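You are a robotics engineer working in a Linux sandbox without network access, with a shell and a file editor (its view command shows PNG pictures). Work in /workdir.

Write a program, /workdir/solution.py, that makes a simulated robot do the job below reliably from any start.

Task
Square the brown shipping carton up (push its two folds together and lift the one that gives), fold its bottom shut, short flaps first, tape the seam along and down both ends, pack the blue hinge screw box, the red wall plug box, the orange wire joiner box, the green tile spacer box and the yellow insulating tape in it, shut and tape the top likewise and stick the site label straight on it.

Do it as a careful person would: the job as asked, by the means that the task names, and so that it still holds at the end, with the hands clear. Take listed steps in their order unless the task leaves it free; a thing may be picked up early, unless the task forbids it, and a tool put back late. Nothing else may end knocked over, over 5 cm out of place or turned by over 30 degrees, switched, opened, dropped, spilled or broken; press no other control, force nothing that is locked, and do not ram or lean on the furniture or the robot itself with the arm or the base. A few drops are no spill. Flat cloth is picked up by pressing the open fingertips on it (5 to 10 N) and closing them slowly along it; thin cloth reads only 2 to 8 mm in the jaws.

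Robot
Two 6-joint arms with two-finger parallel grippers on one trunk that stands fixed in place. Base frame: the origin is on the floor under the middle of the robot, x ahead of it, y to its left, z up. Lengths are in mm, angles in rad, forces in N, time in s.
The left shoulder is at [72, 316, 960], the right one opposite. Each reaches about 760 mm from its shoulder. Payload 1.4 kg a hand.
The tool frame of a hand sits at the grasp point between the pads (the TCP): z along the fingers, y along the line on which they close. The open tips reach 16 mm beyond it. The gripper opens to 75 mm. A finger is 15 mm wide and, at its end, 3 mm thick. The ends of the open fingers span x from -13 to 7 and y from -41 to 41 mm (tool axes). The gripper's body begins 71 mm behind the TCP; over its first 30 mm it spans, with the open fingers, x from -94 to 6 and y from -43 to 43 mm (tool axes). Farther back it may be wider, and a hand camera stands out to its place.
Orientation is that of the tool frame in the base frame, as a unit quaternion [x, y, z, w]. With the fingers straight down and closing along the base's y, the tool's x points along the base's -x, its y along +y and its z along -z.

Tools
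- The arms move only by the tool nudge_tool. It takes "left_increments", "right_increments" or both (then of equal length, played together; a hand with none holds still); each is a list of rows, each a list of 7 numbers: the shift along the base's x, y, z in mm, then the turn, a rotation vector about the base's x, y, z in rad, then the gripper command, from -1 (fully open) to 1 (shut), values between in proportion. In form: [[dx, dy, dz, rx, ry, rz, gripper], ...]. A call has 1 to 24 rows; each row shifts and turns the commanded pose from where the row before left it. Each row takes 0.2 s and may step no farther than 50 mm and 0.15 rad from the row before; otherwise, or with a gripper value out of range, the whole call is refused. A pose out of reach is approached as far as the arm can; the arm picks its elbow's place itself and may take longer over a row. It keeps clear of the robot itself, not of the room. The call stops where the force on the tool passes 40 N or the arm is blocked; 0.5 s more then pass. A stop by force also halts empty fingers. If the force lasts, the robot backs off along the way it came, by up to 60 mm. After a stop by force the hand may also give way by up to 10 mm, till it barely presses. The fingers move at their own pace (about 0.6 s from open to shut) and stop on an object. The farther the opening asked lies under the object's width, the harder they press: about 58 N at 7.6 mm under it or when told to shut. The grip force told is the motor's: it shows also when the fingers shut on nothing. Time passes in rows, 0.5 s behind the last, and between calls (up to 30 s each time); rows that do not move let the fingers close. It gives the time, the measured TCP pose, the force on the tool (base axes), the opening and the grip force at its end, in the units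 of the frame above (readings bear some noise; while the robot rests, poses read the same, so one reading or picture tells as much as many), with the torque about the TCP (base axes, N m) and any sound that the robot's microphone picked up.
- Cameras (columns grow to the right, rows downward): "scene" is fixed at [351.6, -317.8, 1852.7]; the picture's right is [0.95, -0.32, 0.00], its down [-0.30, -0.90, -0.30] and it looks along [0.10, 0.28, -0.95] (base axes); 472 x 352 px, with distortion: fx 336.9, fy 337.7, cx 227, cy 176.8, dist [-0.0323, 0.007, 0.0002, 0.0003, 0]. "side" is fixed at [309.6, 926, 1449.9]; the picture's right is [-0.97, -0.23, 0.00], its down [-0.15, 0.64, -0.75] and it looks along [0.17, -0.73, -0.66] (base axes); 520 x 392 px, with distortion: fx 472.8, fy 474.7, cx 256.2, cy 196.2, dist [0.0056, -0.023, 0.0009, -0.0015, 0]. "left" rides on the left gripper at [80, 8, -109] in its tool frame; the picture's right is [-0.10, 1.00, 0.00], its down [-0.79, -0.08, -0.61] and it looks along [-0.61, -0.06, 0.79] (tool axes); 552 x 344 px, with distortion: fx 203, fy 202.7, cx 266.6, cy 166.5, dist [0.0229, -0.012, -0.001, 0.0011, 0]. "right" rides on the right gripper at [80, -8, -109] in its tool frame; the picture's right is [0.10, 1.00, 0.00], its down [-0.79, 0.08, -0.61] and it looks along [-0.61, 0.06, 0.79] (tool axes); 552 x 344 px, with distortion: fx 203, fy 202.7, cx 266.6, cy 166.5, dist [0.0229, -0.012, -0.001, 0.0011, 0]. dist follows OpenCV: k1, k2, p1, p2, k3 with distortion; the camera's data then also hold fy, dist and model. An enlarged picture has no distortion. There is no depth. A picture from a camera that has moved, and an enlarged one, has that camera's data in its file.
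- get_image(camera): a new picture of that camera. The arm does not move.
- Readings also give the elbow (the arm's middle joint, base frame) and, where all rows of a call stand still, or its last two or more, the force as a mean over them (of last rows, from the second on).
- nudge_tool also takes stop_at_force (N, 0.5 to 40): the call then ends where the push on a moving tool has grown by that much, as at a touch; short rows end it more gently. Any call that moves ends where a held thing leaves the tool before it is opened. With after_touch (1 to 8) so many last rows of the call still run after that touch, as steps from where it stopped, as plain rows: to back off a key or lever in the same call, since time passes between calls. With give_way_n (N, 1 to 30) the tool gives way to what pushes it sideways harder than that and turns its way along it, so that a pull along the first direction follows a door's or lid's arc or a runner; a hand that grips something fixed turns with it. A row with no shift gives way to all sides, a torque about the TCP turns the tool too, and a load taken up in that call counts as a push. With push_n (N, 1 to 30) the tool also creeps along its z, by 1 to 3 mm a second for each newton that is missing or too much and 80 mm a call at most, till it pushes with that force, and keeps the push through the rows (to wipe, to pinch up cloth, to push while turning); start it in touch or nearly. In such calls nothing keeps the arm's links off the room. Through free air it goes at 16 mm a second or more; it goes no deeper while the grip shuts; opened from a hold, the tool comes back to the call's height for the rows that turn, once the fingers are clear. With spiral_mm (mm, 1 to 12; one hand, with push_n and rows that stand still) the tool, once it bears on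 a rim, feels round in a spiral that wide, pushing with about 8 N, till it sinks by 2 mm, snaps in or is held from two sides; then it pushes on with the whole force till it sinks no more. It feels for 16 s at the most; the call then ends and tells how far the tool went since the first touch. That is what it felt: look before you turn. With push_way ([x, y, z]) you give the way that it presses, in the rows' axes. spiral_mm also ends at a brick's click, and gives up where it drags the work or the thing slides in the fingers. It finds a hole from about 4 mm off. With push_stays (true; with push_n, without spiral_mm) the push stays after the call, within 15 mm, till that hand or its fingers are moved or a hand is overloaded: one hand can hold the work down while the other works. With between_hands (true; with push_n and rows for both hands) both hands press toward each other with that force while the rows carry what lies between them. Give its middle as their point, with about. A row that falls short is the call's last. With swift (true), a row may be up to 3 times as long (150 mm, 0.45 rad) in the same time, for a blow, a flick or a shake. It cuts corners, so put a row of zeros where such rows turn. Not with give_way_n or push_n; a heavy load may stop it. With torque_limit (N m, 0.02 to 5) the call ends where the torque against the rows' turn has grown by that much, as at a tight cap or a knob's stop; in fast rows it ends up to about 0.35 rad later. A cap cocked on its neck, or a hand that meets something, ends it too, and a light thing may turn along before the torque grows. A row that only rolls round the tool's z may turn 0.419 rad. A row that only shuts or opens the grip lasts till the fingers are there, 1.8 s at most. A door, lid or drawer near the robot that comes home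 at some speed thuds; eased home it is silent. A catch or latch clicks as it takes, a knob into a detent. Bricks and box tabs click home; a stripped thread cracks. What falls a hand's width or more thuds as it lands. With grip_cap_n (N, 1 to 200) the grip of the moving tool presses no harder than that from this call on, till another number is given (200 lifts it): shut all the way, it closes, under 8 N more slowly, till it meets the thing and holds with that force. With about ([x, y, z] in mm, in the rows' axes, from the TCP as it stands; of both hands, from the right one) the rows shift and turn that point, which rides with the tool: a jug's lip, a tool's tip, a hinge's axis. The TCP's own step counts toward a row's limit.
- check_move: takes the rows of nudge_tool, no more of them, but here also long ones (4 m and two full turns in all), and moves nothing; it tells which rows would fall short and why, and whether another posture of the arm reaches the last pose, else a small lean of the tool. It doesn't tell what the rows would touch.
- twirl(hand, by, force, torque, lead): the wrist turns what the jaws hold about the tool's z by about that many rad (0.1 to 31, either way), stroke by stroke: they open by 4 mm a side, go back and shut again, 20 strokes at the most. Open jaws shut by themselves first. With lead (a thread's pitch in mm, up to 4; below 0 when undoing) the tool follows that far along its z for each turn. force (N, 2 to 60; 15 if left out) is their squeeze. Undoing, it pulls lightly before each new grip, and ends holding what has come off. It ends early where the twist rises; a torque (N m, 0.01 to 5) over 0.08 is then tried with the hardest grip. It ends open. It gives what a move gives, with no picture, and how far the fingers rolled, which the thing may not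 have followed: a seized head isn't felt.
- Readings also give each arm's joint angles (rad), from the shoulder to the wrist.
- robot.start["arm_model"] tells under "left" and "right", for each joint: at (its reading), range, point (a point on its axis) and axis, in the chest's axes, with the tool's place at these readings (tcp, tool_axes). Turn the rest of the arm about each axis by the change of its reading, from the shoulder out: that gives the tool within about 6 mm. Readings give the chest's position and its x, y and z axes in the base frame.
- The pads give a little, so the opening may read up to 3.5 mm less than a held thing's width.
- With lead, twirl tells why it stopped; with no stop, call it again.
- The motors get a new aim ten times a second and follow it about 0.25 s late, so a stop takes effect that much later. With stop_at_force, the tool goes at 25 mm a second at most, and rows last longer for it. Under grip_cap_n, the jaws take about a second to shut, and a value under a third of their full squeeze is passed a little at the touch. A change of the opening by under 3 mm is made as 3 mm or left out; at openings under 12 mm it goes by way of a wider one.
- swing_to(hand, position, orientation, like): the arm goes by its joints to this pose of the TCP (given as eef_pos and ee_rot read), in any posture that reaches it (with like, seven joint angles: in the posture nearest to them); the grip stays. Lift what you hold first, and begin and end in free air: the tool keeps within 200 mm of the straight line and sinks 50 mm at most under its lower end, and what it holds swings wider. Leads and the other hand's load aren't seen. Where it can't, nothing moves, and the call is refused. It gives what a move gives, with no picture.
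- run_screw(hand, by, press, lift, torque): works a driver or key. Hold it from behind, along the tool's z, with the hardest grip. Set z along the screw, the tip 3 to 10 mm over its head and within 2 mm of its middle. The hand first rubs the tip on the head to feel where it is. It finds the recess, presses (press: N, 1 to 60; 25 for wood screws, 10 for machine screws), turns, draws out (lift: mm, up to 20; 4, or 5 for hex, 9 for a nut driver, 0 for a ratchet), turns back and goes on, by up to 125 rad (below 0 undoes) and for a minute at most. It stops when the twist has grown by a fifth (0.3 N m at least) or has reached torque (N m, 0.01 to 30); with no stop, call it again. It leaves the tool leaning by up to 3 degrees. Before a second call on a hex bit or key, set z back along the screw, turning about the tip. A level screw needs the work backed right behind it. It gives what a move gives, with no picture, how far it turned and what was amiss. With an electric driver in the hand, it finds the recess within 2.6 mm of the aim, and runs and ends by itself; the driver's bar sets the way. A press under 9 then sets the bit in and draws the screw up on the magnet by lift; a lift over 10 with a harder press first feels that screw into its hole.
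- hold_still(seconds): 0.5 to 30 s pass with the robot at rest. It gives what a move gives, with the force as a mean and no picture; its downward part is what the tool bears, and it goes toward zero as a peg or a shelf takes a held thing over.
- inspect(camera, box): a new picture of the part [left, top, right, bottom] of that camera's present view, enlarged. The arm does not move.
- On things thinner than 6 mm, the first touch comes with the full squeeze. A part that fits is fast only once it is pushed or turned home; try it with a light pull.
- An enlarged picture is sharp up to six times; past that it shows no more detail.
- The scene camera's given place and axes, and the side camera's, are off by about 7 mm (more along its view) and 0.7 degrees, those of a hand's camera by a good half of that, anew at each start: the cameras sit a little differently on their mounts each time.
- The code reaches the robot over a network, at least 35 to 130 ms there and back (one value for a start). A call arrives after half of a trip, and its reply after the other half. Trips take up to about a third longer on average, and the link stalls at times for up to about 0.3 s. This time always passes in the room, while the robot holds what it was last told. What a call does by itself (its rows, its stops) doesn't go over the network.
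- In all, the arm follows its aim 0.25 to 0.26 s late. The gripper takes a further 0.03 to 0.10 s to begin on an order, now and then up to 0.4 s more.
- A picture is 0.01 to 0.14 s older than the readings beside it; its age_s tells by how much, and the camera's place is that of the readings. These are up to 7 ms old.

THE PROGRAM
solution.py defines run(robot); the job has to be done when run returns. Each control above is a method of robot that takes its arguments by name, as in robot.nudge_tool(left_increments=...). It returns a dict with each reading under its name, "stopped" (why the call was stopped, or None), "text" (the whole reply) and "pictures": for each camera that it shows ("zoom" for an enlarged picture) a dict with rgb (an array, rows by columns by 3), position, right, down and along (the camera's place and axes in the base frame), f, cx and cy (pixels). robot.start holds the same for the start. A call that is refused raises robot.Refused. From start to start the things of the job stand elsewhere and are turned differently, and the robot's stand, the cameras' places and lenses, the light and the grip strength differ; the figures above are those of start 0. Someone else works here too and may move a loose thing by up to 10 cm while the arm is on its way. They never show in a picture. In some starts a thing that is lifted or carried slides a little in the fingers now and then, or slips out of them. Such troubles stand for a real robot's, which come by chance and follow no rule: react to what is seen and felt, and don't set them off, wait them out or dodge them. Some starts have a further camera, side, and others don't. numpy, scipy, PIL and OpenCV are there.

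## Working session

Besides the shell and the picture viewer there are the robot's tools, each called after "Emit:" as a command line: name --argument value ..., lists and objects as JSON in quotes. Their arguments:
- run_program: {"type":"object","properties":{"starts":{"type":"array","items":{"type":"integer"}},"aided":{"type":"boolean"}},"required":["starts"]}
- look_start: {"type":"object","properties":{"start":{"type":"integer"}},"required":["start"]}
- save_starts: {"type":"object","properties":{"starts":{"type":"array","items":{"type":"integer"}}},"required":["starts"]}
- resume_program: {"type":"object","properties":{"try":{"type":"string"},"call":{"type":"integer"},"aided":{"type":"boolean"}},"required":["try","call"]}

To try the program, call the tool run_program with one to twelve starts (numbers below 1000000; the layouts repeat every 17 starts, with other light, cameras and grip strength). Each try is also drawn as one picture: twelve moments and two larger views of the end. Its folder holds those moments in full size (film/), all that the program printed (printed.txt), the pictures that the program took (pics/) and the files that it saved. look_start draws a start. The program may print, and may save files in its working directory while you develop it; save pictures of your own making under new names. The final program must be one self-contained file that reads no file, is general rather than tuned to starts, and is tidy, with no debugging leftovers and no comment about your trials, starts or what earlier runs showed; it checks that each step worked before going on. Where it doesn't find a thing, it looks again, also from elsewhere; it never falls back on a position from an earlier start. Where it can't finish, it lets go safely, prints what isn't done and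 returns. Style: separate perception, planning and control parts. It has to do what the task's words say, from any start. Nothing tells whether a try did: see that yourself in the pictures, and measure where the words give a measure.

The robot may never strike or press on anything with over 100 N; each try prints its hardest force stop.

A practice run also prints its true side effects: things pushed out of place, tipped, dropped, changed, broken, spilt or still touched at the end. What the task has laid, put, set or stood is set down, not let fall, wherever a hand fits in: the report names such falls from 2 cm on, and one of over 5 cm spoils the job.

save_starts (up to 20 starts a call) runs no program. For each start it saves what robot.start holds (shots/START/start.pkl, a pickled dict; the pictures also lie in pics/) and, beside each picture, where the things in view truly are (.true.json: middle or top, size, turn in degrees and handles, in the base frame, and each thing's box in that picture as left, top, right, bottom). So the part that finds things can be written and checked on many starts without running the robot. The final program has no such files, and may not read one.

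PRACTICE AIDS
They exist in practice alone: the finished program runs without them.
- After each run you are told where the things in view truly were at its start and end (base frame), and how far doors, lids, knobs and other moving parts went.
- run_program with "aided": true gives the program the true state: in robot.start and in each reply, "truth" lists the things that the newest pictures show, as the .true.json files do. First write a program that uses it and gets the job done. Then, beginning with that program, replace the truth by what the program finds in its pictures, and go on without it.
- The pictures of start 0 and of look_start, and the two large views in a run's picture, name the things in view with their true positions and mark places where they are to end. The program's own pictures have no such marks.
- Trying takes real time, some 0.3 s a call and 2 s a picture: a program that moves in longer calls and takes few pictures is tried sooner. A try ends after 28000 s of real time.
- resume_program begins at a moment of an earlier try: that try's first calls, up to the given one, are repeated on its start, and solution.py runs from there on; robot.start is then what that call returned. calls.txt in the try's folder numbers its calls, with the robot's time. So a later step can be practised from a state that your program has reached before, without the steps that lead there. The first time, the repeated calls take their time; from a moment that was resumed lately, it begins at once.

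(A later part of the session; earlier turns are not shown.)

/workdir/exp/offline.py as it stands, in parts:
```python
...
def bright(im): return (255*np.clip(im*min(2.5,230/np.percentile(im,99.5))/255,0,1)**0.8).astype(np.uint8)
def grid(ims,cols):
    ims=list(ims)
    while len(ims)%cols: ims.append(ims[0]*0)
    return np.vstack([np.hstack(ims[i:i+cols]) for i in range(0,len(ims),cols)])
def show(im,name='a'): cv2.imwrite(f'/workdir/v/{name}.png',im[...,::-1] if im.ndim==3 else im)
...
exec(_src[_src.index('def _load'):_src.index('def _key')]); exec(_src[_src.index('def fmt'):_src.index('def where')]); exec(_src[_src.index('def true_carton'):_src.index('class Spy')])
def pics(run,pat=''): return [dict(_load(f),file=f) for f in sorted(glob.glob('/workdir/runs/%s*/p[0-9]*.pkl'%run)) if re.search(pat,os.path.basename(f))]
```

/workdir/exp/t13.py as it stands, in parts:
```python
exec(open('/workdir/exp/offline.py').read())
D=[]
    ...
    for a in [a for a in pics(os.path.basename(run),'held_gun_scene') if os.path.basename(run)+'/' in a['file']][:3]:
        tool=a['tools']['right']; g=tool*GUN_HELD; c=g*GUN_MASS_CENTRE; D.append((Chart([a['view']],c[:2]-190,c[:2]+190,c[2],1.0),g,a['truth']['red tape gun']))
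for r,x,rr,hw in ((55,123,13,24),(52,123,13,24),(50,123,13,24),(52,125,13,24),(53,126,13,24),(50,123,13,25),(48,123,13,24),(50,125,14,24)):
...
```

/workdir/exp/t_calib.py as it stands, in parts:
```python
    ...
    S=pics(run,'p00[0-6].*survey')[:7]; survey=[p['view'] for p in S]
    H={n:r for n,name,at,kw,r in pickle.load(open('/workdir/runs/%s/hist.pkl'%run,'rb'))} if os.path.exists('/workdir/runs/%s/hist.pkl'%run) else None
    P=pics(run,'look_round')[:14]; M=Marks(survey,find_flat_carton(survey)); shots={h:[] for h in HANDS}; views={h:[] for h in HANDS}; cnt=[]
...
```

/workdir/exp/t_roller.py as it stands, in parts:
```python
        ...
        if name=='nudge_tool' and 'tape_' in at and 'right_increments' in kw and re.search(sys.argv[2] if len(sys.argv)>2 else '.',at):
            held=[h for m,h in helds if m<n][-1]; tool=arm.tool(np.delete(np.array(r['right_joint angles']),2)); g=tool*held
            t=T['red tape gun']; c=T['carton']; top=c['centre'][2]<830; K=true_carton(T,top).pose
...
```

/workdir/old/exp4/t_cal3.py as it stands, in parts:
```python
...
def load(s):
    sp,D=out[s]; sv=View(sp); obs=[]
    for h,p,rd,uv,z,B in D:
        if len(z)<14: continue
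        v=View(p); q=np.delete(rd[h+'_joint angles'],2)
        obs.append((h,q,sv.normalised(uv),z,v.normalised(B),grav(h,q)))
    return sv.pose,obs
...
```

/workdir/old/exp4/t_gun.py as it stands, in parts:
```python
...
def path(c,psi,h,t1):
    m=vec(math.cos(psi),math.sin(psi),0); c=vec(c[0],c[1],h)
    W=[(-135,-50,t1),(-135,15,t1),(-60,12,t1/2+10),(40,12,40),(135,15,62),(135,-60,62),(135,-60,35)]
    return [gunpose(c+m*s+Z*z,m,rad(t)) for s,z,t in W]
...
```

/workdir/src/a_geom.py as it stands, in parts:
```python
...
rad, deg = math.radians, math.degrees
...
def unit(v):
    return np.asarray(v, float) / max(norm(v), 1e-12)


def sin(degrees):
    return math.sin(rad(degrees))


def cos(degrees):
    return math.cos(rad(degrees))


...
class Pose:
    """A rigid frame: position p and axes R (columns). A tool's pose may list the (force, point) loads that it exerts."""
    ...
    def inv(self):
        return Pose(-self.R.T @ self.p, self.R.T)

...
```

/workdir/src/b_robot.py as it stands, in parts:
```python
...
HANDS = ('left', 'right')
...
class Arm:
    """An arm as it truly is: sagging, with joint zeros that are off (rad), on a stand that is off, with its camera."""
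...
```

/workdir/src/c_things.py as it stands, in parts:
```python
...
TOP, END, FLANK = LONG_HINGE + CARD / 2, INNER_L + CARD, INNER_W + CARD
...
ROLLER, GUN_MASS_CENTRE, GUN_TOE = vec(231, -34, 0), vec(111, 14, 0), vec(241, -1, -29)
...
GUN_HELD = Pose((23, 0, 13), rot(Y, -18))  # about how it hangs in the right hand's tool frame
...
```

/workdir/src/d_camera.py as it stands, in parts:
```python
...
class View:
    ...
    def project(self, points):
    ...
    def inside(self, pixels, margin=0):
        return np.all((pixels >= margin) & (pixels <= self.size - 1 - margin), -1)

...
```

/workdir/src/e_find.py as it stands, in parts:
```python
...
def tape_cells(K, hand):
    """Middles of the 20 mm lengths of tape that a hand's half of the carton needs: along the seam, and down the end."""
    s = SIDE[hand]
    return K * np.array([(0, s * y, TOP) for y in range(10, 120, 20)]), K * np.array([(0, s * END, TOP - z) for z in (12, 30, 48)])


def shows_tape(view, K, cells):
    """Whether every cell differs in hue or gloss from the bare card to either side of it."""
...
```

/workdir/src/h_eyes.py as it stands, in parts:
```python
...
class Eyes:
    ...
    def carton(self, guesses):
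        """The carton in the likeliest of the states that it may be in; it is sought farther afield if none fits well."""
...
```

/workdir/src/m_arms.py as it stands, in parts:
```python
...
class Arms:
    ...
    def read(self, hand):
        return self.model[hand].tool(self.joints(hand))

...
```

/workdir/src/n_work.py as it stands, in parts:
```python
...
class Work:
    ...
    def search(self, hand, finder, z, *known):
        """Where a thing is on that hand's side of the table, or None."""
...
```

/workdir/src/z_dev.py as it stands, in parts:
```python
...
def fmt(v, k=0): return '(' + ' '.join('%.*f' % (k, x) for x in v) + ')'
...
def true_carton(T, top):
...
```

```bash
cd /workdir; ./lg 076_8 10 10 . | cut -c1-200 | head -90
```

```text
##### 076_start8
== 10 taping the bottom (resume at 234, t=344)
#237 sight_gun:2 R(288 -506 1060) e(3 0 -1) F(1 -1 0) w75.0
#239 sight_gun:6 R(380 -415 883) e(2 -1 3) F(0 -1 0) w75.0
#242 grip_gun:2 R(380 -414 880) e(1 -1 0) F(0 0 1) w32.0
#244 grip_gun:3 R(380 -414 802) e(2 0 4) F(0 1 1) w32.0
#246 grip_gun:4 R(379 -414 797) e(2 0 3) F(1 0 0) w32.0
#248 grip_gun:5 R(379 -415 760) e(2 -1 3) F(0 -1 1) w32.0
#250 grip_gun:8 R(379 -415 759) e(2 -1 2) F(1 -1 0) w21.9
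#252 take_gun:5 R(491 -409 949) e(-98 -4 -50) F(0 1 -1) w22.0
#254 take_gun:5 R(588 -406 999) e(-1 -1 0) F(-1 0 -2) w22.0
#256 take_gun:6 R(589 -406 999) e(0 0 0) F(-3 0 -3) w21.8
#258 take_gun:8 R(590 -405 1034) e(1 0 -5) F(0 0 -6) w21.8
#260 carton:4 R(489 -399 1114) e(3 1 3) F(2 0 -4) w21.8
   SEEN S(441 -10) y-1.2 s-2 (47 53 87 81)  TRUE S(440 -10) y-1.0 s-2 (48 53 89 89) fits (1.17) 1 1.17
#263 measure_gun:2 R(453 -511 974) e(2 2 0) F(-1 2 -3) w21.8
#266 tape_right_half:4 L(290 512 1069) e(2 0 1) F(0 0 0) w60.2
#268 tape_right_half:5 L(490 69 1047) e(1 2 2) F(0 0 2) w60.2
#270 tape_right_half:7 L(484 69 954) e(-5 2 -6) F(-3 3 15) w58.9 | S(447 -11) y-1.0 s-2 (88 90 90 90)
#272 tape_right_half:9 R(444 -150 1153) e(2 2 2) F(1 2 -3) w21.8
#274 tape_right_half:10 R(440 -152 1129) e(-1 0 0) F(-1 0 4) w21.8 | S(447 -11) y-1.0 s-2 (90 90 90 90) heard: rip
#276 tape_right_half:11 R(438 -301 1108) e(0 6 -4) F(0 1 2) w21.8 heard: rip, rip
#278 tape_right_half:12 R(440 -365 1047) e(2 0 2) F(0 0 -3) w21.8
#280 tape_right_half:13 R(437 -354 1044) e(0 4 -2) F(0 -6 -4) w21.8 | S(447 -10) y-1.0 s-2 (90 90 90 90) heard: snap, rip
#282 tape_right_half:14 R(438 -354 1013) e(0 5 2) F(0 -8 -3) w21.8 heard: rip
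#284 tape_right_half:15 R(439 -319 1234) e(1 0 0) F(-1 -1 -7) w21.8 heard: snap
#286 tape_right_half:16 L(487 68 1015) e(-2 1 -5) F(-1 -1 -2) w60.2 | S(442 -10) y-1.0 s-2 (90 90 90 90)
#288 tape_right_half:17 R(487 -399 1113) e(1 1 1) F(2 -2 -2) w21.8
#290 carton:4 L(288 512 1065) e(0 -1 -2) F(1 -1 -1) w60.2
   SEEN S(443 -9) y-1.1 s-2 (90 90 90 90)  TRUE S(442 -10) y-1.0 s-2 (90 90 90 90) fits (1.16 0.99) 2 1.16
#293 measure_gun:2 R(452 -510 973) e(2 3 -1) F(-1 0 -3) w21.8
#296 tape_left_half:5 L(386 -11 992) e(-1 1 3) F(0 1 2) w60.2
#298 tape_left_half:6 L(382 -10 950) e(-5 1 -10) F(-1 2 18) w58.6 | S(441 -10) y-1.0 s-2 (90 90 90 90)
#300 tape_left_half:8 R(460 167 1125) e(25 -3 -10) F(2 4 -3) w21.8
#302 tape_left_half:8 R(436 173 1128) e(1 3 -8) F(-3 -6 -8) w21.8
#304 tape_left_half:9 L(383 -8 948) e(-4 4 -12) F(-1 -1 18) w58.5 | S(442 -10) y-1.0 s-2 (90 90 90 90)
#306 tape_left_half:10 R(435 145 1130) e(1 -2 -3) F(1 11 -1) w22.0
#308 tape_left_half:11 R(436 144 1161) e(2 -4 -4) F(-2 1 -8) w22.0 heard: rip
#310 tape_left_half:12 R(442 93 1195) e(1 5 -6) F(2 4 -1) w21.8
#312 tape_left_half:13 R(459 31 1189) e(2 3 -4) F(1 2 -1) w21.8
#314 tape_left_half:14 R(458 32 1185) e(1 3 2) F(0 1 4) w21.8 heard: rip
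#316 tape_left_half:15 R(454 -60 1181) e(-1 8 -2) F(0 2 3) w21.8 heard: rip, rip
#318 tape_left_half:16 R(444 -274 1225) e(4 0 -6) F(1 0 -3) w21.8 | S(443 -10) y-1.0 s-2 (90 90 90 90) heard: rip, snap
#320 tape_left_half:17 L(386 -11 995) e(-1 0 -5) F(-1 1 -1) w60.2 | S(441 -10) y-1.0 s-2 (90 90 90 90)
#322 tape_left_half:18 R(486 -400 1109) e(-1 0 -3) F(2 -1 -2) w21.8
#324 measure_gun:2 R(450 -509 969) e(0 4 -5) F(-1 2 -4) w21.8
#327 put_gun_back:5 R(581 -389 1040) e(1 -1 -6) F(2 -1 -5) w21.8
#329 put_gun_back:6 R(580 -387 998) e(1 1 2) F(0 0 -2) w21.8
#331 put_gun_back:8 R(581 -387 1000) e(1 1 4) F(0 0 -3) w22.0
#333 put_gun_back:9 R(417 -400 861) e(38 -4 104) F(-3 0 -1) w22.2
#335 put_gun_back:9 R(387 -401 769) e(8 -5 12) F(-3 -2 6) w22.3
#337 put_gun_back:14 R(386 -403 770) e(8 -7 13) F(0 0 0) w44.2
#339 put_gun_back:15 R(379 -397 844) e(0 0 -3) F(0 0 -1) w44.2
#341 sight_gun:2 R(380 -397 845) e(1 -1 -2) F(0 0 -1) w75.0
#343 sight_gun:6 R(377 -396 878) e(0 0 -2) F(1 -1 0) w75.0
#346 carton:4 L(288 511 1067) e(0 -2 -1) F(0 1 0) w60.2
#348 carton:4 R(289 -506 1057) e(4 1 -4) F(1 -1 0) w75.0
   SEEN S(442 -9) y-1.2 s-2 (90 90 90 90)  TRUE S(441 -10) y-1.0 s-2 (90 90 90 90) fits (1.22) 1 1.22
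#353 <genexpr>:0 L(503 208 934) e(-1 3 1) F(0 1 0) w60.2
== 10 taping the bottom (resume at 353, t=505)
#356 carton:4 L(287 511 1067) e(-1 -2 -1) F(-2 -1 -3) w60.2
   SEEN S(442 -9) y-1.2 s-2 (90 90 90 90)  TRUE S(441 -10) y-1.0 s-2 (90 90 90 90) fits (1.21) 1 1.21
#359 sight_gun:6 R(388 -400 879) e(-1 2 -1) F(-3 0 0) w75.0
#362 grip_gun:2 R(389 -401 878) e(0 1 -2) F(-3 0 -1) w45.0
#364 grip_gun:3 R(391 -402 798) e(1 2 0) F(-2 0 1) w45.0
#366 grip_gun:4 R(390 -404 798) e(3 2 1) F(0 1 1) w45.0
#368 grip_gun:4 R(388 -403 796) e(2 3 -1) F(0 0 0) w45.0
#370 grip_gun:4 R(388 -404 797) e(0 3 -2) F(-1 0 1) w45.0
#372 grip_gun:5 R(390 -405 763) e(2 2 2) F(0 0 1) w45.0
#374 grip_gun:7 R(389 -404 760) e(3 1 2) F(0 1 0) w45.0
#376 grip_gun:8 R(389 -404 758) e(2 1 0) F(1 -1 0) w22.0
#378 take_gun:5 R(500 -395 948) e(-99 -3 -52) F(-1 0 -3) w22.0
#380 take_gun:5 R(598 -392 999) e(-1 0 0) F(-5 1 -2) w22.0
#382 take_gun:6 R(599 -392 1000) e(0 1 1) F(0 -1 -3) w21.8
#384 take_gun:8 R(601 -390 1027) e(2 2 -12) F(0 0 -4) w21.8
#386 carton:4 R(491 -398 1111) e(5 2 0) F(2 -2 -3) w21.8
   SEEN S(442 -9) y-1.1 s-2 (90 90 90 90)  TRUE S(441 -10) y-1.0 s-2 (90 90 90 90) fits (1.21) 1 1.21
#389 measure_gun:2 R(450 -509 972) e(0 4 -2) F(-1 2 -4) w21.8
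#392 tape_right_half:5 L(486 74 1049) e(-1 2 4) F(2 0 1) w60.2
#394 tape_right_half:7 L(485 78 953) e(-2 6 -7) F(-2 2 15) w58.9 | S(460 -10) y-1.0 s-2 (90 90 90 90) tilt91
#396 tape_right_half:9 R(444 -145 1153) e(4 4 1) F(1 0 -3) w21.8
#398 tape_right_half:10 R(440 -147 1128) e(0 2 -2) F(-2 -2 2) w21.8
#400 tape_right_half:11 R(434 -297 1108) e(-3 5 -6) F(0 1 1) w21.8
#402 tape_right_half:12 R(436 -359 1047) e(1 3 1) F(-1 2 -3) w21.8
#404 tape_right_half:13 R(435 -353 1044) e(-1 3 -3) F(1 -8 -4) w21.9
#406 tape_right_half:14 R(436 -353 1012) e(0 2 0) F(0 -6 -2) w21.8
#408 tape_right_half:15 R(437 -314 1233) e(0 2 -2) F(-1 -1 -8) w21.8
#410 tape_right_half:16 L(487 74 1017) e(0 2 -3) F(-1 -1 -2) w60.2 | S(456 -12) y-2.0 s-2 (90 90 90 90)
#412 tape_right_half:17 R(486 -396 1110) e(0 4 -1) F(1 0 -2) w21.8
#414 measure_gun:2 R(452 -506 971) e(1 6 -3) F(-1 1 -4) w21.8
```

```bash
cd /workdir; ./lg 076 0 26 '!!|GAVE|^== ' | awk '/^#####/{printf "\n%s: ",$2; next} /^== /{printf "%s ",$2; next} {sub(/^ *!! /,""); printf "[%s] ", substr($0,1,75)}' | cut -c1-900
```

```text
076_start10: 0 1 2 3 4 5 7 9 10 10 10 10 [GAVE UP taping the bottom did not work] 
076_start11: 0 1 2 3 4 5 6 7 9 10 10 10 10 [GAVE UP taping the bottom did not work] 
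076_start12: 0 1 2 3 4 5 7 9 10 [TROUBLE at grip_gun:6 the fingers do not get down round the tape gun's hand] [TROUBLE at grip_gun:6 the fingers do not get down round the tape gun's hand] [TROUBLE at grip_gun:6 the fingers do not get down round the tape gun's hand] [TROUBLE at grip_gun:6 the fingers do not get down round the tape gun's hand] [step failed: the fingers do not get down round the tape gun's handle] 10 [TROUBLE at grip_gun:6 the fingers do not get down round the tape gun's hand] [TROUBLE at grip_gun:6 the fingers do not get down round the tape gun's hand] [TROUBLE at grip_gun:6 the fingers do not get down round the tape gun's hand] [TROUBLE at grip_gun:6 the fingers do not get down round the tape gun's hand] [step failed: the fingers do not get down round the tape gun's handle] 10 [TROUBLE at grip_gun:6 the fingers do not get down round the tape gun's hand] [TROUBLE at grip_g
076_start13: 0 1 2 3 4 5 7 9 10 10 10 10 [GAVE UP taping the bottom did not work] 
076_start14: 0 1 2 3 4 5 7 9 10 10 10 10 [GAVE UP taping the bottom did not work] 
076_start15: 0 1 2 3 4 5 7 9 10 10 10 10 [GAVE UP taping the bottom did not work] 
076_start16: 0 1 2 3 4 5 7 9 10 10 10 10 [TROUBLE at sight_gun:5 the tape gun is not to be found] [TROUBLE at sight_gun:5 the tape gun is not to be found] [TROUBLE at sight_gun:5 the tape gun is not to be found] [TROUBLE at sight_gun:5 the tape gun is not to be found] [TROUBLE at sight_gun:5 the tape gun is not to be found] [step failed: the tape gun is not to be found] [GAVE UP the tape gun is not to be found] 
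076_start4: 0 1 2 3 4 5 7 9 10 11 12 14 15 [TROUBLE at pick_up:4 the fingers do not get round the red wall plug box] [step failed: the fingers do not get round the red wall plug box] 15 15 16 16 17 18 20 22 24 25 25 26 end 
076_start5: 0 1 2 3 4 5 7 9 10 [TROUBLE at sight_gun:5 the tape gun is not to be found] [TROUBLE at sight_gun:5 the tape gun is not to be found] [TROUBLE at sight_gun:5 the tape gun is not to be found] [TROUBLE at sight_gun:5 the tape gun is not to be found] [TROUBLE at sight_gun:5 the tape gun is not to be found] [step failed: the tape gun is not to be found] 11 12 14 15 16 17 18 20 22 24 25 [TROUBLE at sight_gun:5 the tape gun is not to be found] [TROUBLE at sight_gun:5 the tape gun is not to be found] [TROUBLE at sight_gun:5 the tape gun is not to be found] [TROUBLE at sight_gun:5 the tape gun is not to be found] [step failed: the tape gun is not to be found] 25 [TROUBLE at sight_gun:5 the tape gun is not to be found] [TROUBLE at sight_gun:5 the tape gun is not to be found] [TROUBLE at sight_gun:5 the tape gun is not to be found] [step failed: the tape gun is not to be found] 25 [TROU
076_start7: 0 1 2 3 4 5 7 9 10 10 10 10 [GAVE UP taping the bottom did not work] 
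076_start8: 0 1 2 3 4 5 7 9 10 10 10 10 [GAVE UP taping the bottom did not work] 
076_start9: 0 1 2 [carton seen wrongly] 3 4 5 7 9 10 10 [step failed: a move is out of reach] [GAVE UP a move is out of reach] 
```

```bash
cd /workdir; export OMP_NUM_THREADS=1; cat > exp/t14.py <<'E'
exec(open('/workdir/exp/offline.py').read())
ims=[]
for run in sorted(glob.glob('/workdir/runs/%s*'%sys.argv[1])):
    A=[a for a in pics(os.path.basename(run),'genexpr') if os.path.basename(run)+'/' in a['file']]
    if not A: continue
    n0=int(os.path.basename(A[0]['file'])[1:5]); A=[a for a in A if int(os.path.basename(a['file'])[1:5])<n0+25][:4]
    row=[]
    for a in A:
        v=a['view']; K=a['room'].carton.pose; im=cv2.resize(bright(v.rgb),(390,260)); k=np.array([390,260])/v.size
        res=[]
        for h in HANDS:
            for nm,c in zip(('seam','leg'),tape_cells(K,h)):
                u=v.project(c)
                if v.inside(u,8).all() and abs(u.mean(0)-v.size/2).max()<70:
                    res.append('%s %s %d'%(h[0],nm,shows_tape(v,K,c)))
                    for p in u*k: cv2.circle(im,(int(p[0]),int(p[1])),2,(0,0,255),-1)
        cv2.putText(im,run.split('start')[1]+' '+os.path.basename(a['file'])[-9:-4]+' '+','.join(res),(2,14),0,0.45,(255,0,0),1); row.append(im)
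    ims+=row+[row[0]*0]*(4-len(row))
a,b=int(sys.argv[2]),int(sys.argv[3]); show(grid(ims[4*a:4*b],4))
E
python3 exp/t14.py 076 0 6
```

```text
(no output)
```

View /workdir/v/a.png

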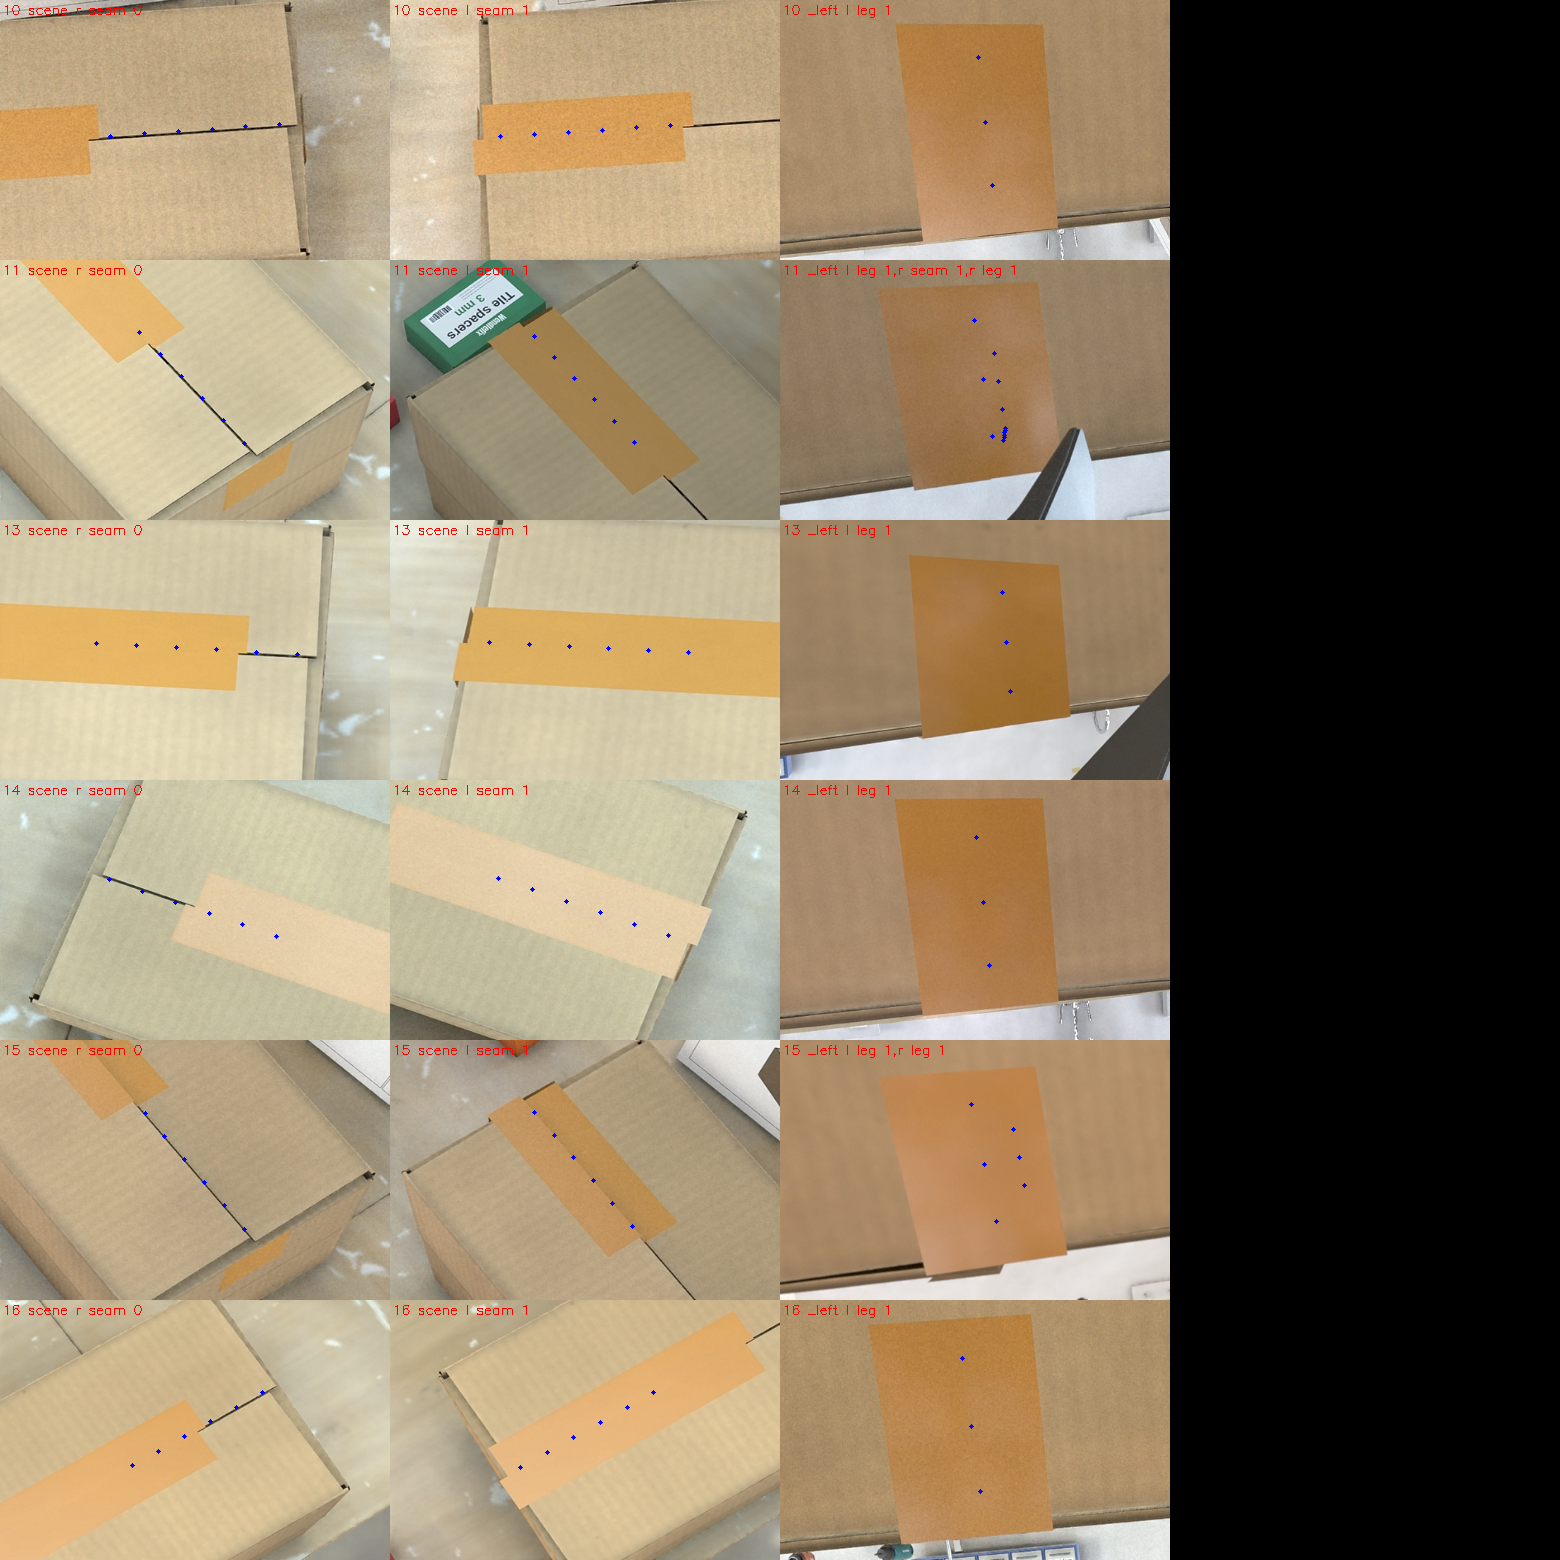

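```bash
cd /workdir; export OMP_NUM_THREADS=1; sed -n 13,58p src/z_dev.py | cut -c1-220; ./lg 076 10 10 'tape_right_half:(10|11|13|14) ' | awk '/^#####/{print; n=0; next} n++<4' | cut -c1-130 | sed 's/tape_right_half//; s/| S([^)]*) y[^ ]* s[^ ]* ([^)]*)//'
```

```text
def where():
    fr = sys._getframe(2)
    while fr.f_back and (fr.f_code.co_name in ('go', 'go_on', 'shift', 'settle', 'travel', 'roll', 'stand_back', 'dab', 'move', 'play', 'grip', 'picture', 'chart', 'look', 'see', 'call', '_roll', 'within_reach', '<listco
        last = fr.f_code.co_name; fr = fr.f_back
    return '%s:%d' % (fr.f_code.co_name, fr.f_lineno - fr.f_code.co_firstlineno)
def true_carton(T, top):
    f = T.get('carton')
    if not f: return None
    walls = sorted((t for k, t in T.items() if k.endswith(' wall')), key=lambda t: -t['n'])
    now = 2 if not walls else walls[0]['now'] if 'back' not in walls[0]['name'] else 180 - walls[0]['now']
    shear, yaw, lying = (90 - now if top else now - 90), wrap(f['yaw'] + 90, 180), f['tilt'] < 45 or f['tilt'] > 135
    if lying: d = vec(0, -2 * INNER_W * sin(shear) if top else 0, 0)
    else: d = vec(INNER_W * cos(shear) + CARD / 2, INNER_W * sin(shear), 0) * (-1 if top else 1)
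    p = f['centre'] + rot(Z, yaw) @ d
    names = ('back', 'front', 'left', 'right') if top else ('front', 'back', 'left', 'right')
    upper = tuple(T.get('carton %s %s flap' % (n, 'top' if top else 'bottom'), {}).get('now', 0) for n in names)
    return Carton(p[0], p[1], yaw, lying, FLAT if shear < -85 else shear, upper, FOLDED if top else UP)

class Spy:
    def __init__(self, robot):
        self._r = robot; self.start = robot.start; self.Refused = robot.Refused
        self.n = self.moved_at = 0; self.truth = {}; self.w = None; self.shown = ''; self.hist = []; self.busy = False
        self._take(robot.start)
    def _take(self, r):
        for t in r.get('truth', []): self.truth[t['name'].replace('brown shipping ', '')] = dict(t, n=self.n)
    def top(self):
        T = self.truth
        return bool(self.w and self.w.room.carton and self.w.room.carton.lower == FOLDED)
    def carton(self, top=None): return true_carton(self.truth, self.top() if top is None else top)
    def __getattr__(self, name):
        f = getattr(self._r, name)
        def call(**kw):
            r = f(**kw); self.n += 1; self._take(r); at = where()
            if name == 'check_move':
                if 'fall short' in r['text']: log('#%d %s w0.0 CHECK %s' % (self.n, at, r['text'][:150].replace('\n', ' ')))
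                return r
            self.hist.append((self.n, name, at, kw, {k: v for k, v in r.items() if k != 'pictures'}))
            if name in ('nudge_tool', 'hold_still'):
                self.moved_at = self.n; A = self.w.arms; s = ''
                extra = [l for l in r['text'].split('\n') if not l.startswith(('left_', 'right_', 'chest', 'time_s')) and 'joints allow' not in l and 'stops so far' not in l]
                for h in HANDS:
                    if h + '_increments' in kw:
                        P = A.model[h].tool(np.delete(np.array(r[h + '_joint angles'], float), 2))
                        s += ' %s%s e%s F%s w%.1f' % (h[0].upper(), fmt(P * TIP), fmt(P * TIP - A.goal[h] * TIP), fmt(r[h + '_wrist_force']), r[h + '_grip_width'])
                c = self.carton(); t = self.truth.get('carton')
                c = c and cfmt(c) + (' tilt%d' % t['tilt'] if t['tilt'] not in (0, 90, 180) else '')
##### 076_start10
#278 :10 R(445 -155 1127) e(-1 -2 -1) F(1 0 4) w21.8  heard: rip
#280 :11 R(439 -305 1109) e(-2 2 -4) F(0 0 2) w21.8 heard: snap
#284 :13 R(440 -359 1044) e(0 0 -1) F(0 -4 -4) w21.8  heard: rip
#286 :14 R(439 -359 1012) e(-1 0 2) F(0 -6 -3) w21.8 heard: rip
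##### 076_start11
#295 :10 R(433 -169 1130) e(-2 -3 -1) F(0 0 3) w21.8  heard: rip
#297 :11 R(421 -317 1111) e(-4 3 -4) F(-1 2 0) w21.8 heard: rip
#301 :13 R(419 -369 1048) e(-2 3 1) F(0 -7 -3) w21.8  heard: rip
#303 :14 R(419 -369 1014) e(-2 4 2) F(-1 -5 -2) w21.8 heard: rip
##### 076_start12
##### 076_start13
#301 :10 R(451 -160 1131) e(0 -1 0) F(-2 -2 2) w22.0  heard: rip
#303 :11 R(447 -310 1111) e(0 3 -4) F(1 1 3) w22.0 heard: rip, rip
#307 :13 R(446 -362 1046) e(0 4 -1) F(-1 -6 -4) w22.0 heard: snap, rip
#309 :14 R(446 -362 1013) e(0 4 1) F(0 -5 -4) w22.0  heard: rip
##### 076_start14
#278 :10 R(445 -158 1130) e(-1 -1 1) F(-1 0 2) w21.7  heard: rip
#280 :11 R(440 -305 1109) e(-2 5 -4) F(-1 1 2) w21.7 heard: rip, rip
#284 :13 R(439 -359 1046) e(-2 4 -1) F(0 -6 -3) w21.7 heard: snap, rip
#286 :14 R(439 -359 1013) e(-2 4 2) F(0 -7 -2) w21.7  heard: rip
##### 076_start15
#274 :10 R(446 -166 1132) e(-4 -3 -2) F(-2 -1 2) w21.8  heard: rip
#276 :11 R(442 -312 1113) e(-4 5 -5) F(0 1 1) w21.8 heard: rip, snap
#280 :13 R(442 -366 1049) e(-3 4 -1) F(0 -4 -3) w21.8  heard: rip
#282 :14 R(442 -366 1017) e(-3 4 2) F(-1 -5 -3) w21.8 heard: rip
##### 076_start16
#282 :10 R(448 -150 1128) e(1 2 0) F(-1 0 1) w21.9  heard: rip
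#284 :11 R(444 -299 1109) e(0 7 -3) F(0 2 2) w21.9 heard: rip, rip
#288 :13 R(442 -354 1045) e(-1 4 0) F(0 -5 -3) w21.9  heard: snap, rip
#290 :14 R(441 -353 1013) e(-2 6 3) F(0 -5 -2) w21.9  heard: rip
##### 076_start4
#304 :10 R(443 -160 1129) e(2 -1 1) F(-1 -1 4) w21.6  heard: rip
#306 :11 R(438 -308 1109) e(2 5 -3) F(0 2 2) w21.6 heard: rip, rip, rip
#310 :13 R(436 -358 1043) e(1 7 -3) F(2 -6 -5) w21.6 heard: rip
#312 :14 R(436 -358 1010) e(1 7 -1) F(-1 -6 -3) w21.6 heard: rip
##### 076_start5
#278 :10 R(448 -160 1129) e(2 -2 -1) F(-1 -1 2) w21.8  heard: rip
#280 :11 R(445 -308 1111) e(1 3 -3) F(0 1 2) w21.8 heard: rip, rip, rip
#284 :13 R(443 -360 1046) e(0 4 0) F(0 -4 -4) w21.8  heard: rip
#286 :14 R(443 -359 1014) e(0 5 2) F(1 -6 -3) w21.8 heard: rip
##### 076_start7
#280 :10 R(443 -165 1128) e(-1 -3 -1) F(-1 -1 3) w21.9  heard: rip
#282 :11 R(440 -313 1108) e(-1 2 -5) F(-2 2 0) w21.9 heard: rip, rip
#286 :13 R(438 -364 1045) e(-2 4 -1) F(-1 -4 -4) w21.9  heard: snap, rip
#288 :14 R(438 -364 1013) e(-2 4 2) F(0 -5 -3) w21.9 heard: rip
##### 076_start8
#274 :10 R(440 -152 1129) e(-1 0 0) F(-1 0 4) w21.8  heard: rip
#276 :11 R(438 -301 1108) e(0 6 -4) F(0 1 2) w21.8 heard: rip, rip
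#280 :13 R(437 -354 1044) e(0 4 -2) F(0 -6 -4) w21.8  heard: snap, rip
#282 :14 R(438 -354 1013) e(0 5 2) F(0 -8 -3) w21.8 heard: rip
##### 076_start9
#282 :10 R(446 -161 1129) e(0 -2 3) F(0 0 4) w21.7  heard: rip
#284 :11 R(441 -307 1108) e(-3 5 -2) F(-2 2 2) w21.7 heard: rip, rip
#288 :13 R(442 -361 1042) e(-2 3 -3) F(-2 -5 -5) w21.7  heard: snap, rip
#290 :14 R(442 -360 1011) e(-2 4 1) F(0 -5 -2) w21.7  heard: rip
```

```bash
cd /workdir; export OMP_NUM_THREADS=1; cat > exp/t15.py <<'E'
exec(open('/workdir/exp/offline.py').read())
for run in sorted(glob.glob('/workdir/runs/%s*'%sys.argv[1])):
    if not os.path.exists(run+'/hist.pkl'): continue
    H=pickle.load(open(run+'/hist.pkl','rb')); T={}; o=[]; seen=set()
    for n,name,at,kw,r in H:
        fresh=set()
        for t in r.get('truth',[]): k=t['name'].replace('brown shipping ',''); T[k]=dict(t,n=n); fresh.add(k)
        if name=='nudge_tool' and re.search(sys.argv[2],at) and at not in seen:
            seen.add(at)
            if 'red tape gun' not in fresh: o.append(at[-2:]+' -'); continue
            g=T['red tape gun']; c=true_carton(T,sys.argv[3]=='top'); K=c.pose
            tool=Arm('right').tool(np.delete(np.array(r['right_joint angles'],float),2))
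            a=unit(np.subtract(g['centre'],g['handles'][0])); y0=tool.R@GUN_HELD.R[:,1]
            z=unit(np.cross(a,y0)); y=np.cross(z,a); th=math.atan2(17,93)
            R=np.column_stack([a*math.cos(th)-y*math.sin(th),a*math.sin(th)+y*math.cos(th),z]); G=K.inv()*Pose(g['handles'][0],R)
            o.append('%s %s lean%.0f ax%s'%(at[-2:],fmt(G*ROLLER-(0,0,TOP+12)),deg(math.atan2(-G.R[2,0],G.R[1,0])),fmt(np.degrees(G.R[1:,2]))))
    print(run.split('_')[-1][5:],*o,sep=' | ')
E
python3 exp/t15.py 076 'tape_right_half:(9|10|11)$' bottom; python3 exp/t15.py 069 'tape_right_half:(9|10|11)$' bottom;  python3 exp/t15.py 076 'tape_left_half:(14|15)$' bottom | head -5
```

```text
10 | :9 (-10 28 23) lean40 ax(2 2) | 10 (-10 26 1) lean40 ax(1 2) | 11 (-18 -106 2) lean34 ax(2 1)
11 | :9 (-6 23 24) lean41 ax(2 2) | 10 (-7 22 2) lean41 ax(1 2) | 11 (-15 -108 2) lean35 ax(2 2)
12
13 | :9 (-9 25 21) lean41 ax(1 -0) | 10 (-10 23 2) lean41 ax(0 -0) | 11 (-17 -105 2) lean34 ax(1 -1)
14 | :9 (-5 23 23) lean41 ax(0 2) | 10 (-7 21 2) lean41 ax(-0 2) | 11 (-18 -105 1) lean35 ax(1 1)
15 | :9 (-13 25 24) lean41 ax(0 -0) | 10 (-15 22 2) lean41 ax(-1 -1) | 11 (-17 -105 2) lean35 ax(-0 -1)
16 | :9 (-12 23 18) lean42 ax(0 -0) | 10 (-11 27 2) lean40 ax(-1 -0) | 11 (-19 -102 1) lean35 ax(0 -2)
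4 | :9 (-10 21 14) lean42 ax(0 -1) | 10 (-8 21 2) lean41 ax(-1 -0) | 11 (-12 -106 2) lean34 ax(-0 -1)
5 | :9 (-8 24 21) lean41 ax(1 0) | 10 (-7 22 2) lean40 ax(-0 1) | 11 (-13 -106 1) lean35 ax(1 -1)
7 | :9 (-3 20 22) lean41 ax(-0 1) | 10 (-7 21 2) lean41 ax(-0 0) | 11 (-18 -109 1) lean35 ax(1 -1)
8 | :9 (-8 26 22) lean42 ax(1 1) | 10 (-10 25 1) lean41 ax(0 1) | 11 (-14 -104 1) lean35 ax(1 -0)
9 | :9 (-10 22 16) lean41 ax(-0 1) | 10 (-6 25 2) lean40 ax(-1 2) | 11 (-19 -101 2) lean33 ax(0 0)
1 | :9 (20 22 15) lean41 ax(-1 4) | 10 (16 24 3) lean40 ax(0 4) | 11 (8 -101 1) lean34 ax(1 3)
2 | :9 (6 14 18) lean42 ax(0 4) | 10 (7 19 2) lean42 ax(1 5) | 11 (-3 -108 2) lean34 ax(1 4)
3 | :9 (-17 17 21) lean42 ax(2 -2) | 10 (-18 19 1) lean42 ax(2 -2) | 11 (-21 -107 2) lean34 ax(2 -3)
4
5
6 | :9 (-3 19 14) lean42 ax(-1 1) | 10 (-5 22 2) lean41 ax(-0 1) | 11 (-9 -105 2) lean34 ax(-0 -0)
10 | 14 (-7 113 4) lean65 ax(10 1) | 15 (-6 27 4) lean64 ax(10 1)
11 | 14 (1 107 3) lean67 ax(9 1) | 15 (-5 23 3) lean64 ax(10 0)
12
13 | 14 (-2 106 4) lean66 ax(7 0) | 15 (-6 26 3) lean64 ax(7 -0)
14 | 14 (-2 110 3) lean66 ax(8 1) | 15 (-7 27 4) lean64 ax(8 1)
```

```bash
cd /workdir; export OMP_NUM_THREADS=1; sed -i "s/o.append('%s %s lean%.0f ax%s'.*/o.append('%s %s'%(at[-2:],fmt(G*ROLLER-(0,0,TOP+12))))/; s/and at not in seen:/and at not in seen and (sys.argv[3]=='top')==(T['carton']['centre'][2]<830):/" exp/t15.py; P='tape_right_half:(13|14)$|tape_left_half:(10|11|14|15)$'; python3 exp/t15.py 076 "$P" bottom; echo TOP; for r in 076_start4 069_start1 07[0-3]; do python3 exp/t15.py $r "tape_right_half:(10|11)$|$P" top | grep '|'; done; ./lg 076_4 25 25 'half:(7|10|11|13|14|15) |==|SEEN|genexpr' | cut -c1-150
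```

```text
10 | 13 (-9 -140 -28) | 14 (-9 -139 -60) | 10 (-5 137 -61) | 11 (-7 137 -32) | 14 (-7 113 4) | 15 (-6 27 4)
11 | 13 (-7 -139 -27) | 14 (-7 -140 -62) | 10 (-2 137 -61) | 11 (-1 136 -27) | 14 (1 107 3) | 15 (-5 23 3)
12
13 | 13 (-10 -139 -33) | 14 (-9 -140 -68) | 10 (-5 135 -61) | 11 (-4 135 -31) | 14 (-2 106 4) | 15 (-6 26 3)
14 | 13 (-10 -140 -33) | 14 (-5 -138 -66) | 10 (-5 136 -57) | 11 (-4 137 -26) | 14 (-2 110 3) | 15 (-7 27 4)
15 | 13 (-11 -139 -29) | 14 (-10 -139 -61) | 10 (-14 137 -58) | 11 (-12 136 -27) | 14 (-9 115 6) | 15 (-13 35 6)
16 | 13 (-14 -139 -34) | 14 (-11 -140 -68) | 10 (-8 137 -59) | 11 (-8 135 -32) | 14 (-3 110 2) | 15 (-9 28 3)
4 | 13 (-8 -139 -35) | 14 (-8 -139 -69) | 10 (-8 138 -64) | 11 (-8 137 -34) | 14 (0 111 3) | 15 (-2 31 4)
5 | 13 (-9 -139 -31) | 14 (-9 -139 -64) | 10 (-6 137 -62) | 11 (-5 137 -33) | 14 (-0 111 3) | 15 (-6 32 3)
7 | 13 (-10 -139 -28) | 14 (-9 -139 -60) | 10 (-5 137 -60) | 11 (-5 136 -30) | 14 (-3 108 3) | 15 (-6 21 2)
8 | 13 (-8 -139 -32) | 14 (-5 -139 -63) | 10 (-7 138 -61) | 11 (-6 138 -30) | 14 (0 116 4) | 15 (-7 31 4)
9 | 13 (-12 -138 -36) | 14 (-12 -140 -69) | 10 (-9 137 -68) | 11 (-6 136 -35) | 14 (-2 110 4) | 15 (-4 31 4)
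TOP
4 | 10 (-11 33 1) | 11 (-17 -95 0) | 13 (-7 -140 -49) | 14 (-3 -140 -86) | 10 (-17 134 -74) | 11 (-16 134 -43) | 14 (-28 136 -31) | 15 (7 47 2)
1 | 10 (12 24 2) | 11 (5 -103 -0) | 13 (14 -142 -37) | 14 (17 -141 -67) | 10 (10 134 -66) | 11 (10 133 -33) | 14 (-6 134 -13) | 15 (16 37 3)
##### 076_start4
== 25 taping the top (resume at 727, t=979)
   SEEN S(446 -10) y-0.2 s1 (47 54 73 89)  TRUE S(439 -11) y0.0 s2 (48 53 89 88) fits (1.09) 1 1.09
#775 tape_right_half:7 L(489 69 873) e(-3 1 -3) F(-10 6 22) w58.4 | S(443 -13) y0.0 s2 (89 90 90 88)
#779 tape_right_half:10 R(478 -155 1051) e(6 -2 6) F(-2 0 2) w21.6 | S(443 -11) y-1.0 s2 (90 90 90 88) heard: rip
#781 tape_right_half:11 R(474 -302 1030) e(3 4 0) F(-1 1 1) w21.6 heard: rip, rip
#785 tape_right_half:13 R(475 -359 960) e(4 0 -2) F(1 -6 -3) w21.6 heard: snap, rip
#787 tape_right_half:14 R(476 -359 927) e(5 1 0) F(-1 -6 -3) w21.6 heard: rip, snap, rip
#789 tape_right_half:15 R(476 -321 1145) e(5 0 -5) F(1 -1 -2) w21.6 heard: snap
   SEEN S(449 -13) y-0.4 s1 (90 90 90 90)  TRUE S(443 -11) y-1.0 s2 (90 90 90 90) fits (1.22 1.00) 2 1.22
#809 tape_left_half:10 R(492 142 1044) e(4 -3 -5) F(0 6 -3) w22.0 heard: rip
#811 tape_left_half:11 R(492 142 1075) e(4 -4 -6) F(-4 1 -8) w22.0 heard: rip, snap, rip
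#815 tape_left_half:13 R(491 35 1112) e(5 7 2) F(2 3 -2) w21.6
#817 tape_left_half:14 R(482 44 1074) e(-4 16 -26) F(2 5 -2) w22.0 heard: rip
#819 tape_left_half:15 R(490 -56 1106) e(5 13 6) F(0 1 4) w22.0 heard: rip
   SEEN S(449 -12) y-0.5 s1 (90 90 90 90)  TRUE S(443 -11) y-1.0 s2 (90 90 90 90) fits (1.27) 1 1.27
#882 <genexpr>:0 L(520 201 859) e(3 2 -1) F(1 0 0) w74.8
== 25 taping the top (resume at 882, t=1163)
   SEEN S(449 -12) y-0.5 s1 (90 90 90 90)  TRUE S(443 -11) y-1.0 s2 (90 90 90 90) fits (1.25) 1 1.25
   SEEN S(448 -13) y-0.6 s1 (90 90 90 90)  TRUE S(443 -11) y-1.0 s2 (90 90 90 90) fits (1.29) 1 1.29
#921 tape_right_half:7 L(491 74 872) e(-2 5 -5) F(-8 8 22) w58.4 | S(451 -14) y-5.0 s2 (90 90 90 90)
#925 tape_right_half:10 R(443 -153 1046) e(-2 -1 1) F(0 -2 3) w21.6
#927 tape_right_half:11 R(440 -300 1027) e(-3 6 -3) F(-2 3 2) w21.6 heard: rip, rip
#931 tape_right_half:13 R(440 -355 961) e(-3 3 -2) F(-1 -8 -4) w21.6 heard: rip
#933 tape_right_half:14 R(440 -355 926) e(-3 4 -2) F(0 -7 -1) w21.6 heard: rip, snap, rip
#935 tape_right_half:15 R(443 -316 1148) e(0 2 -3) F(-2 0 -5) w21.6 heard: snap
   SEEN S(457 -14) y-5.3 s1 (90 90 90 90)  TRUE S(451 -14) y-5.0 s2 (90 90 90 90) fits (1.33) 1 1.33
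#969 <genexpr>:0 R(363 -192 886) e(0 1 2) F(1 -1 0) w75.2
#973 <genexpr>:0 L(526 204 838) e(0 5 -3) F(-1 1 0) w60.0
   SEEN S(457 -14) y-5.3 s1 (90 90 90 90)  TRUE S(451 -14) y-5.0 s2 (90 90 90 90) fits (1.31) 1 1.31
```

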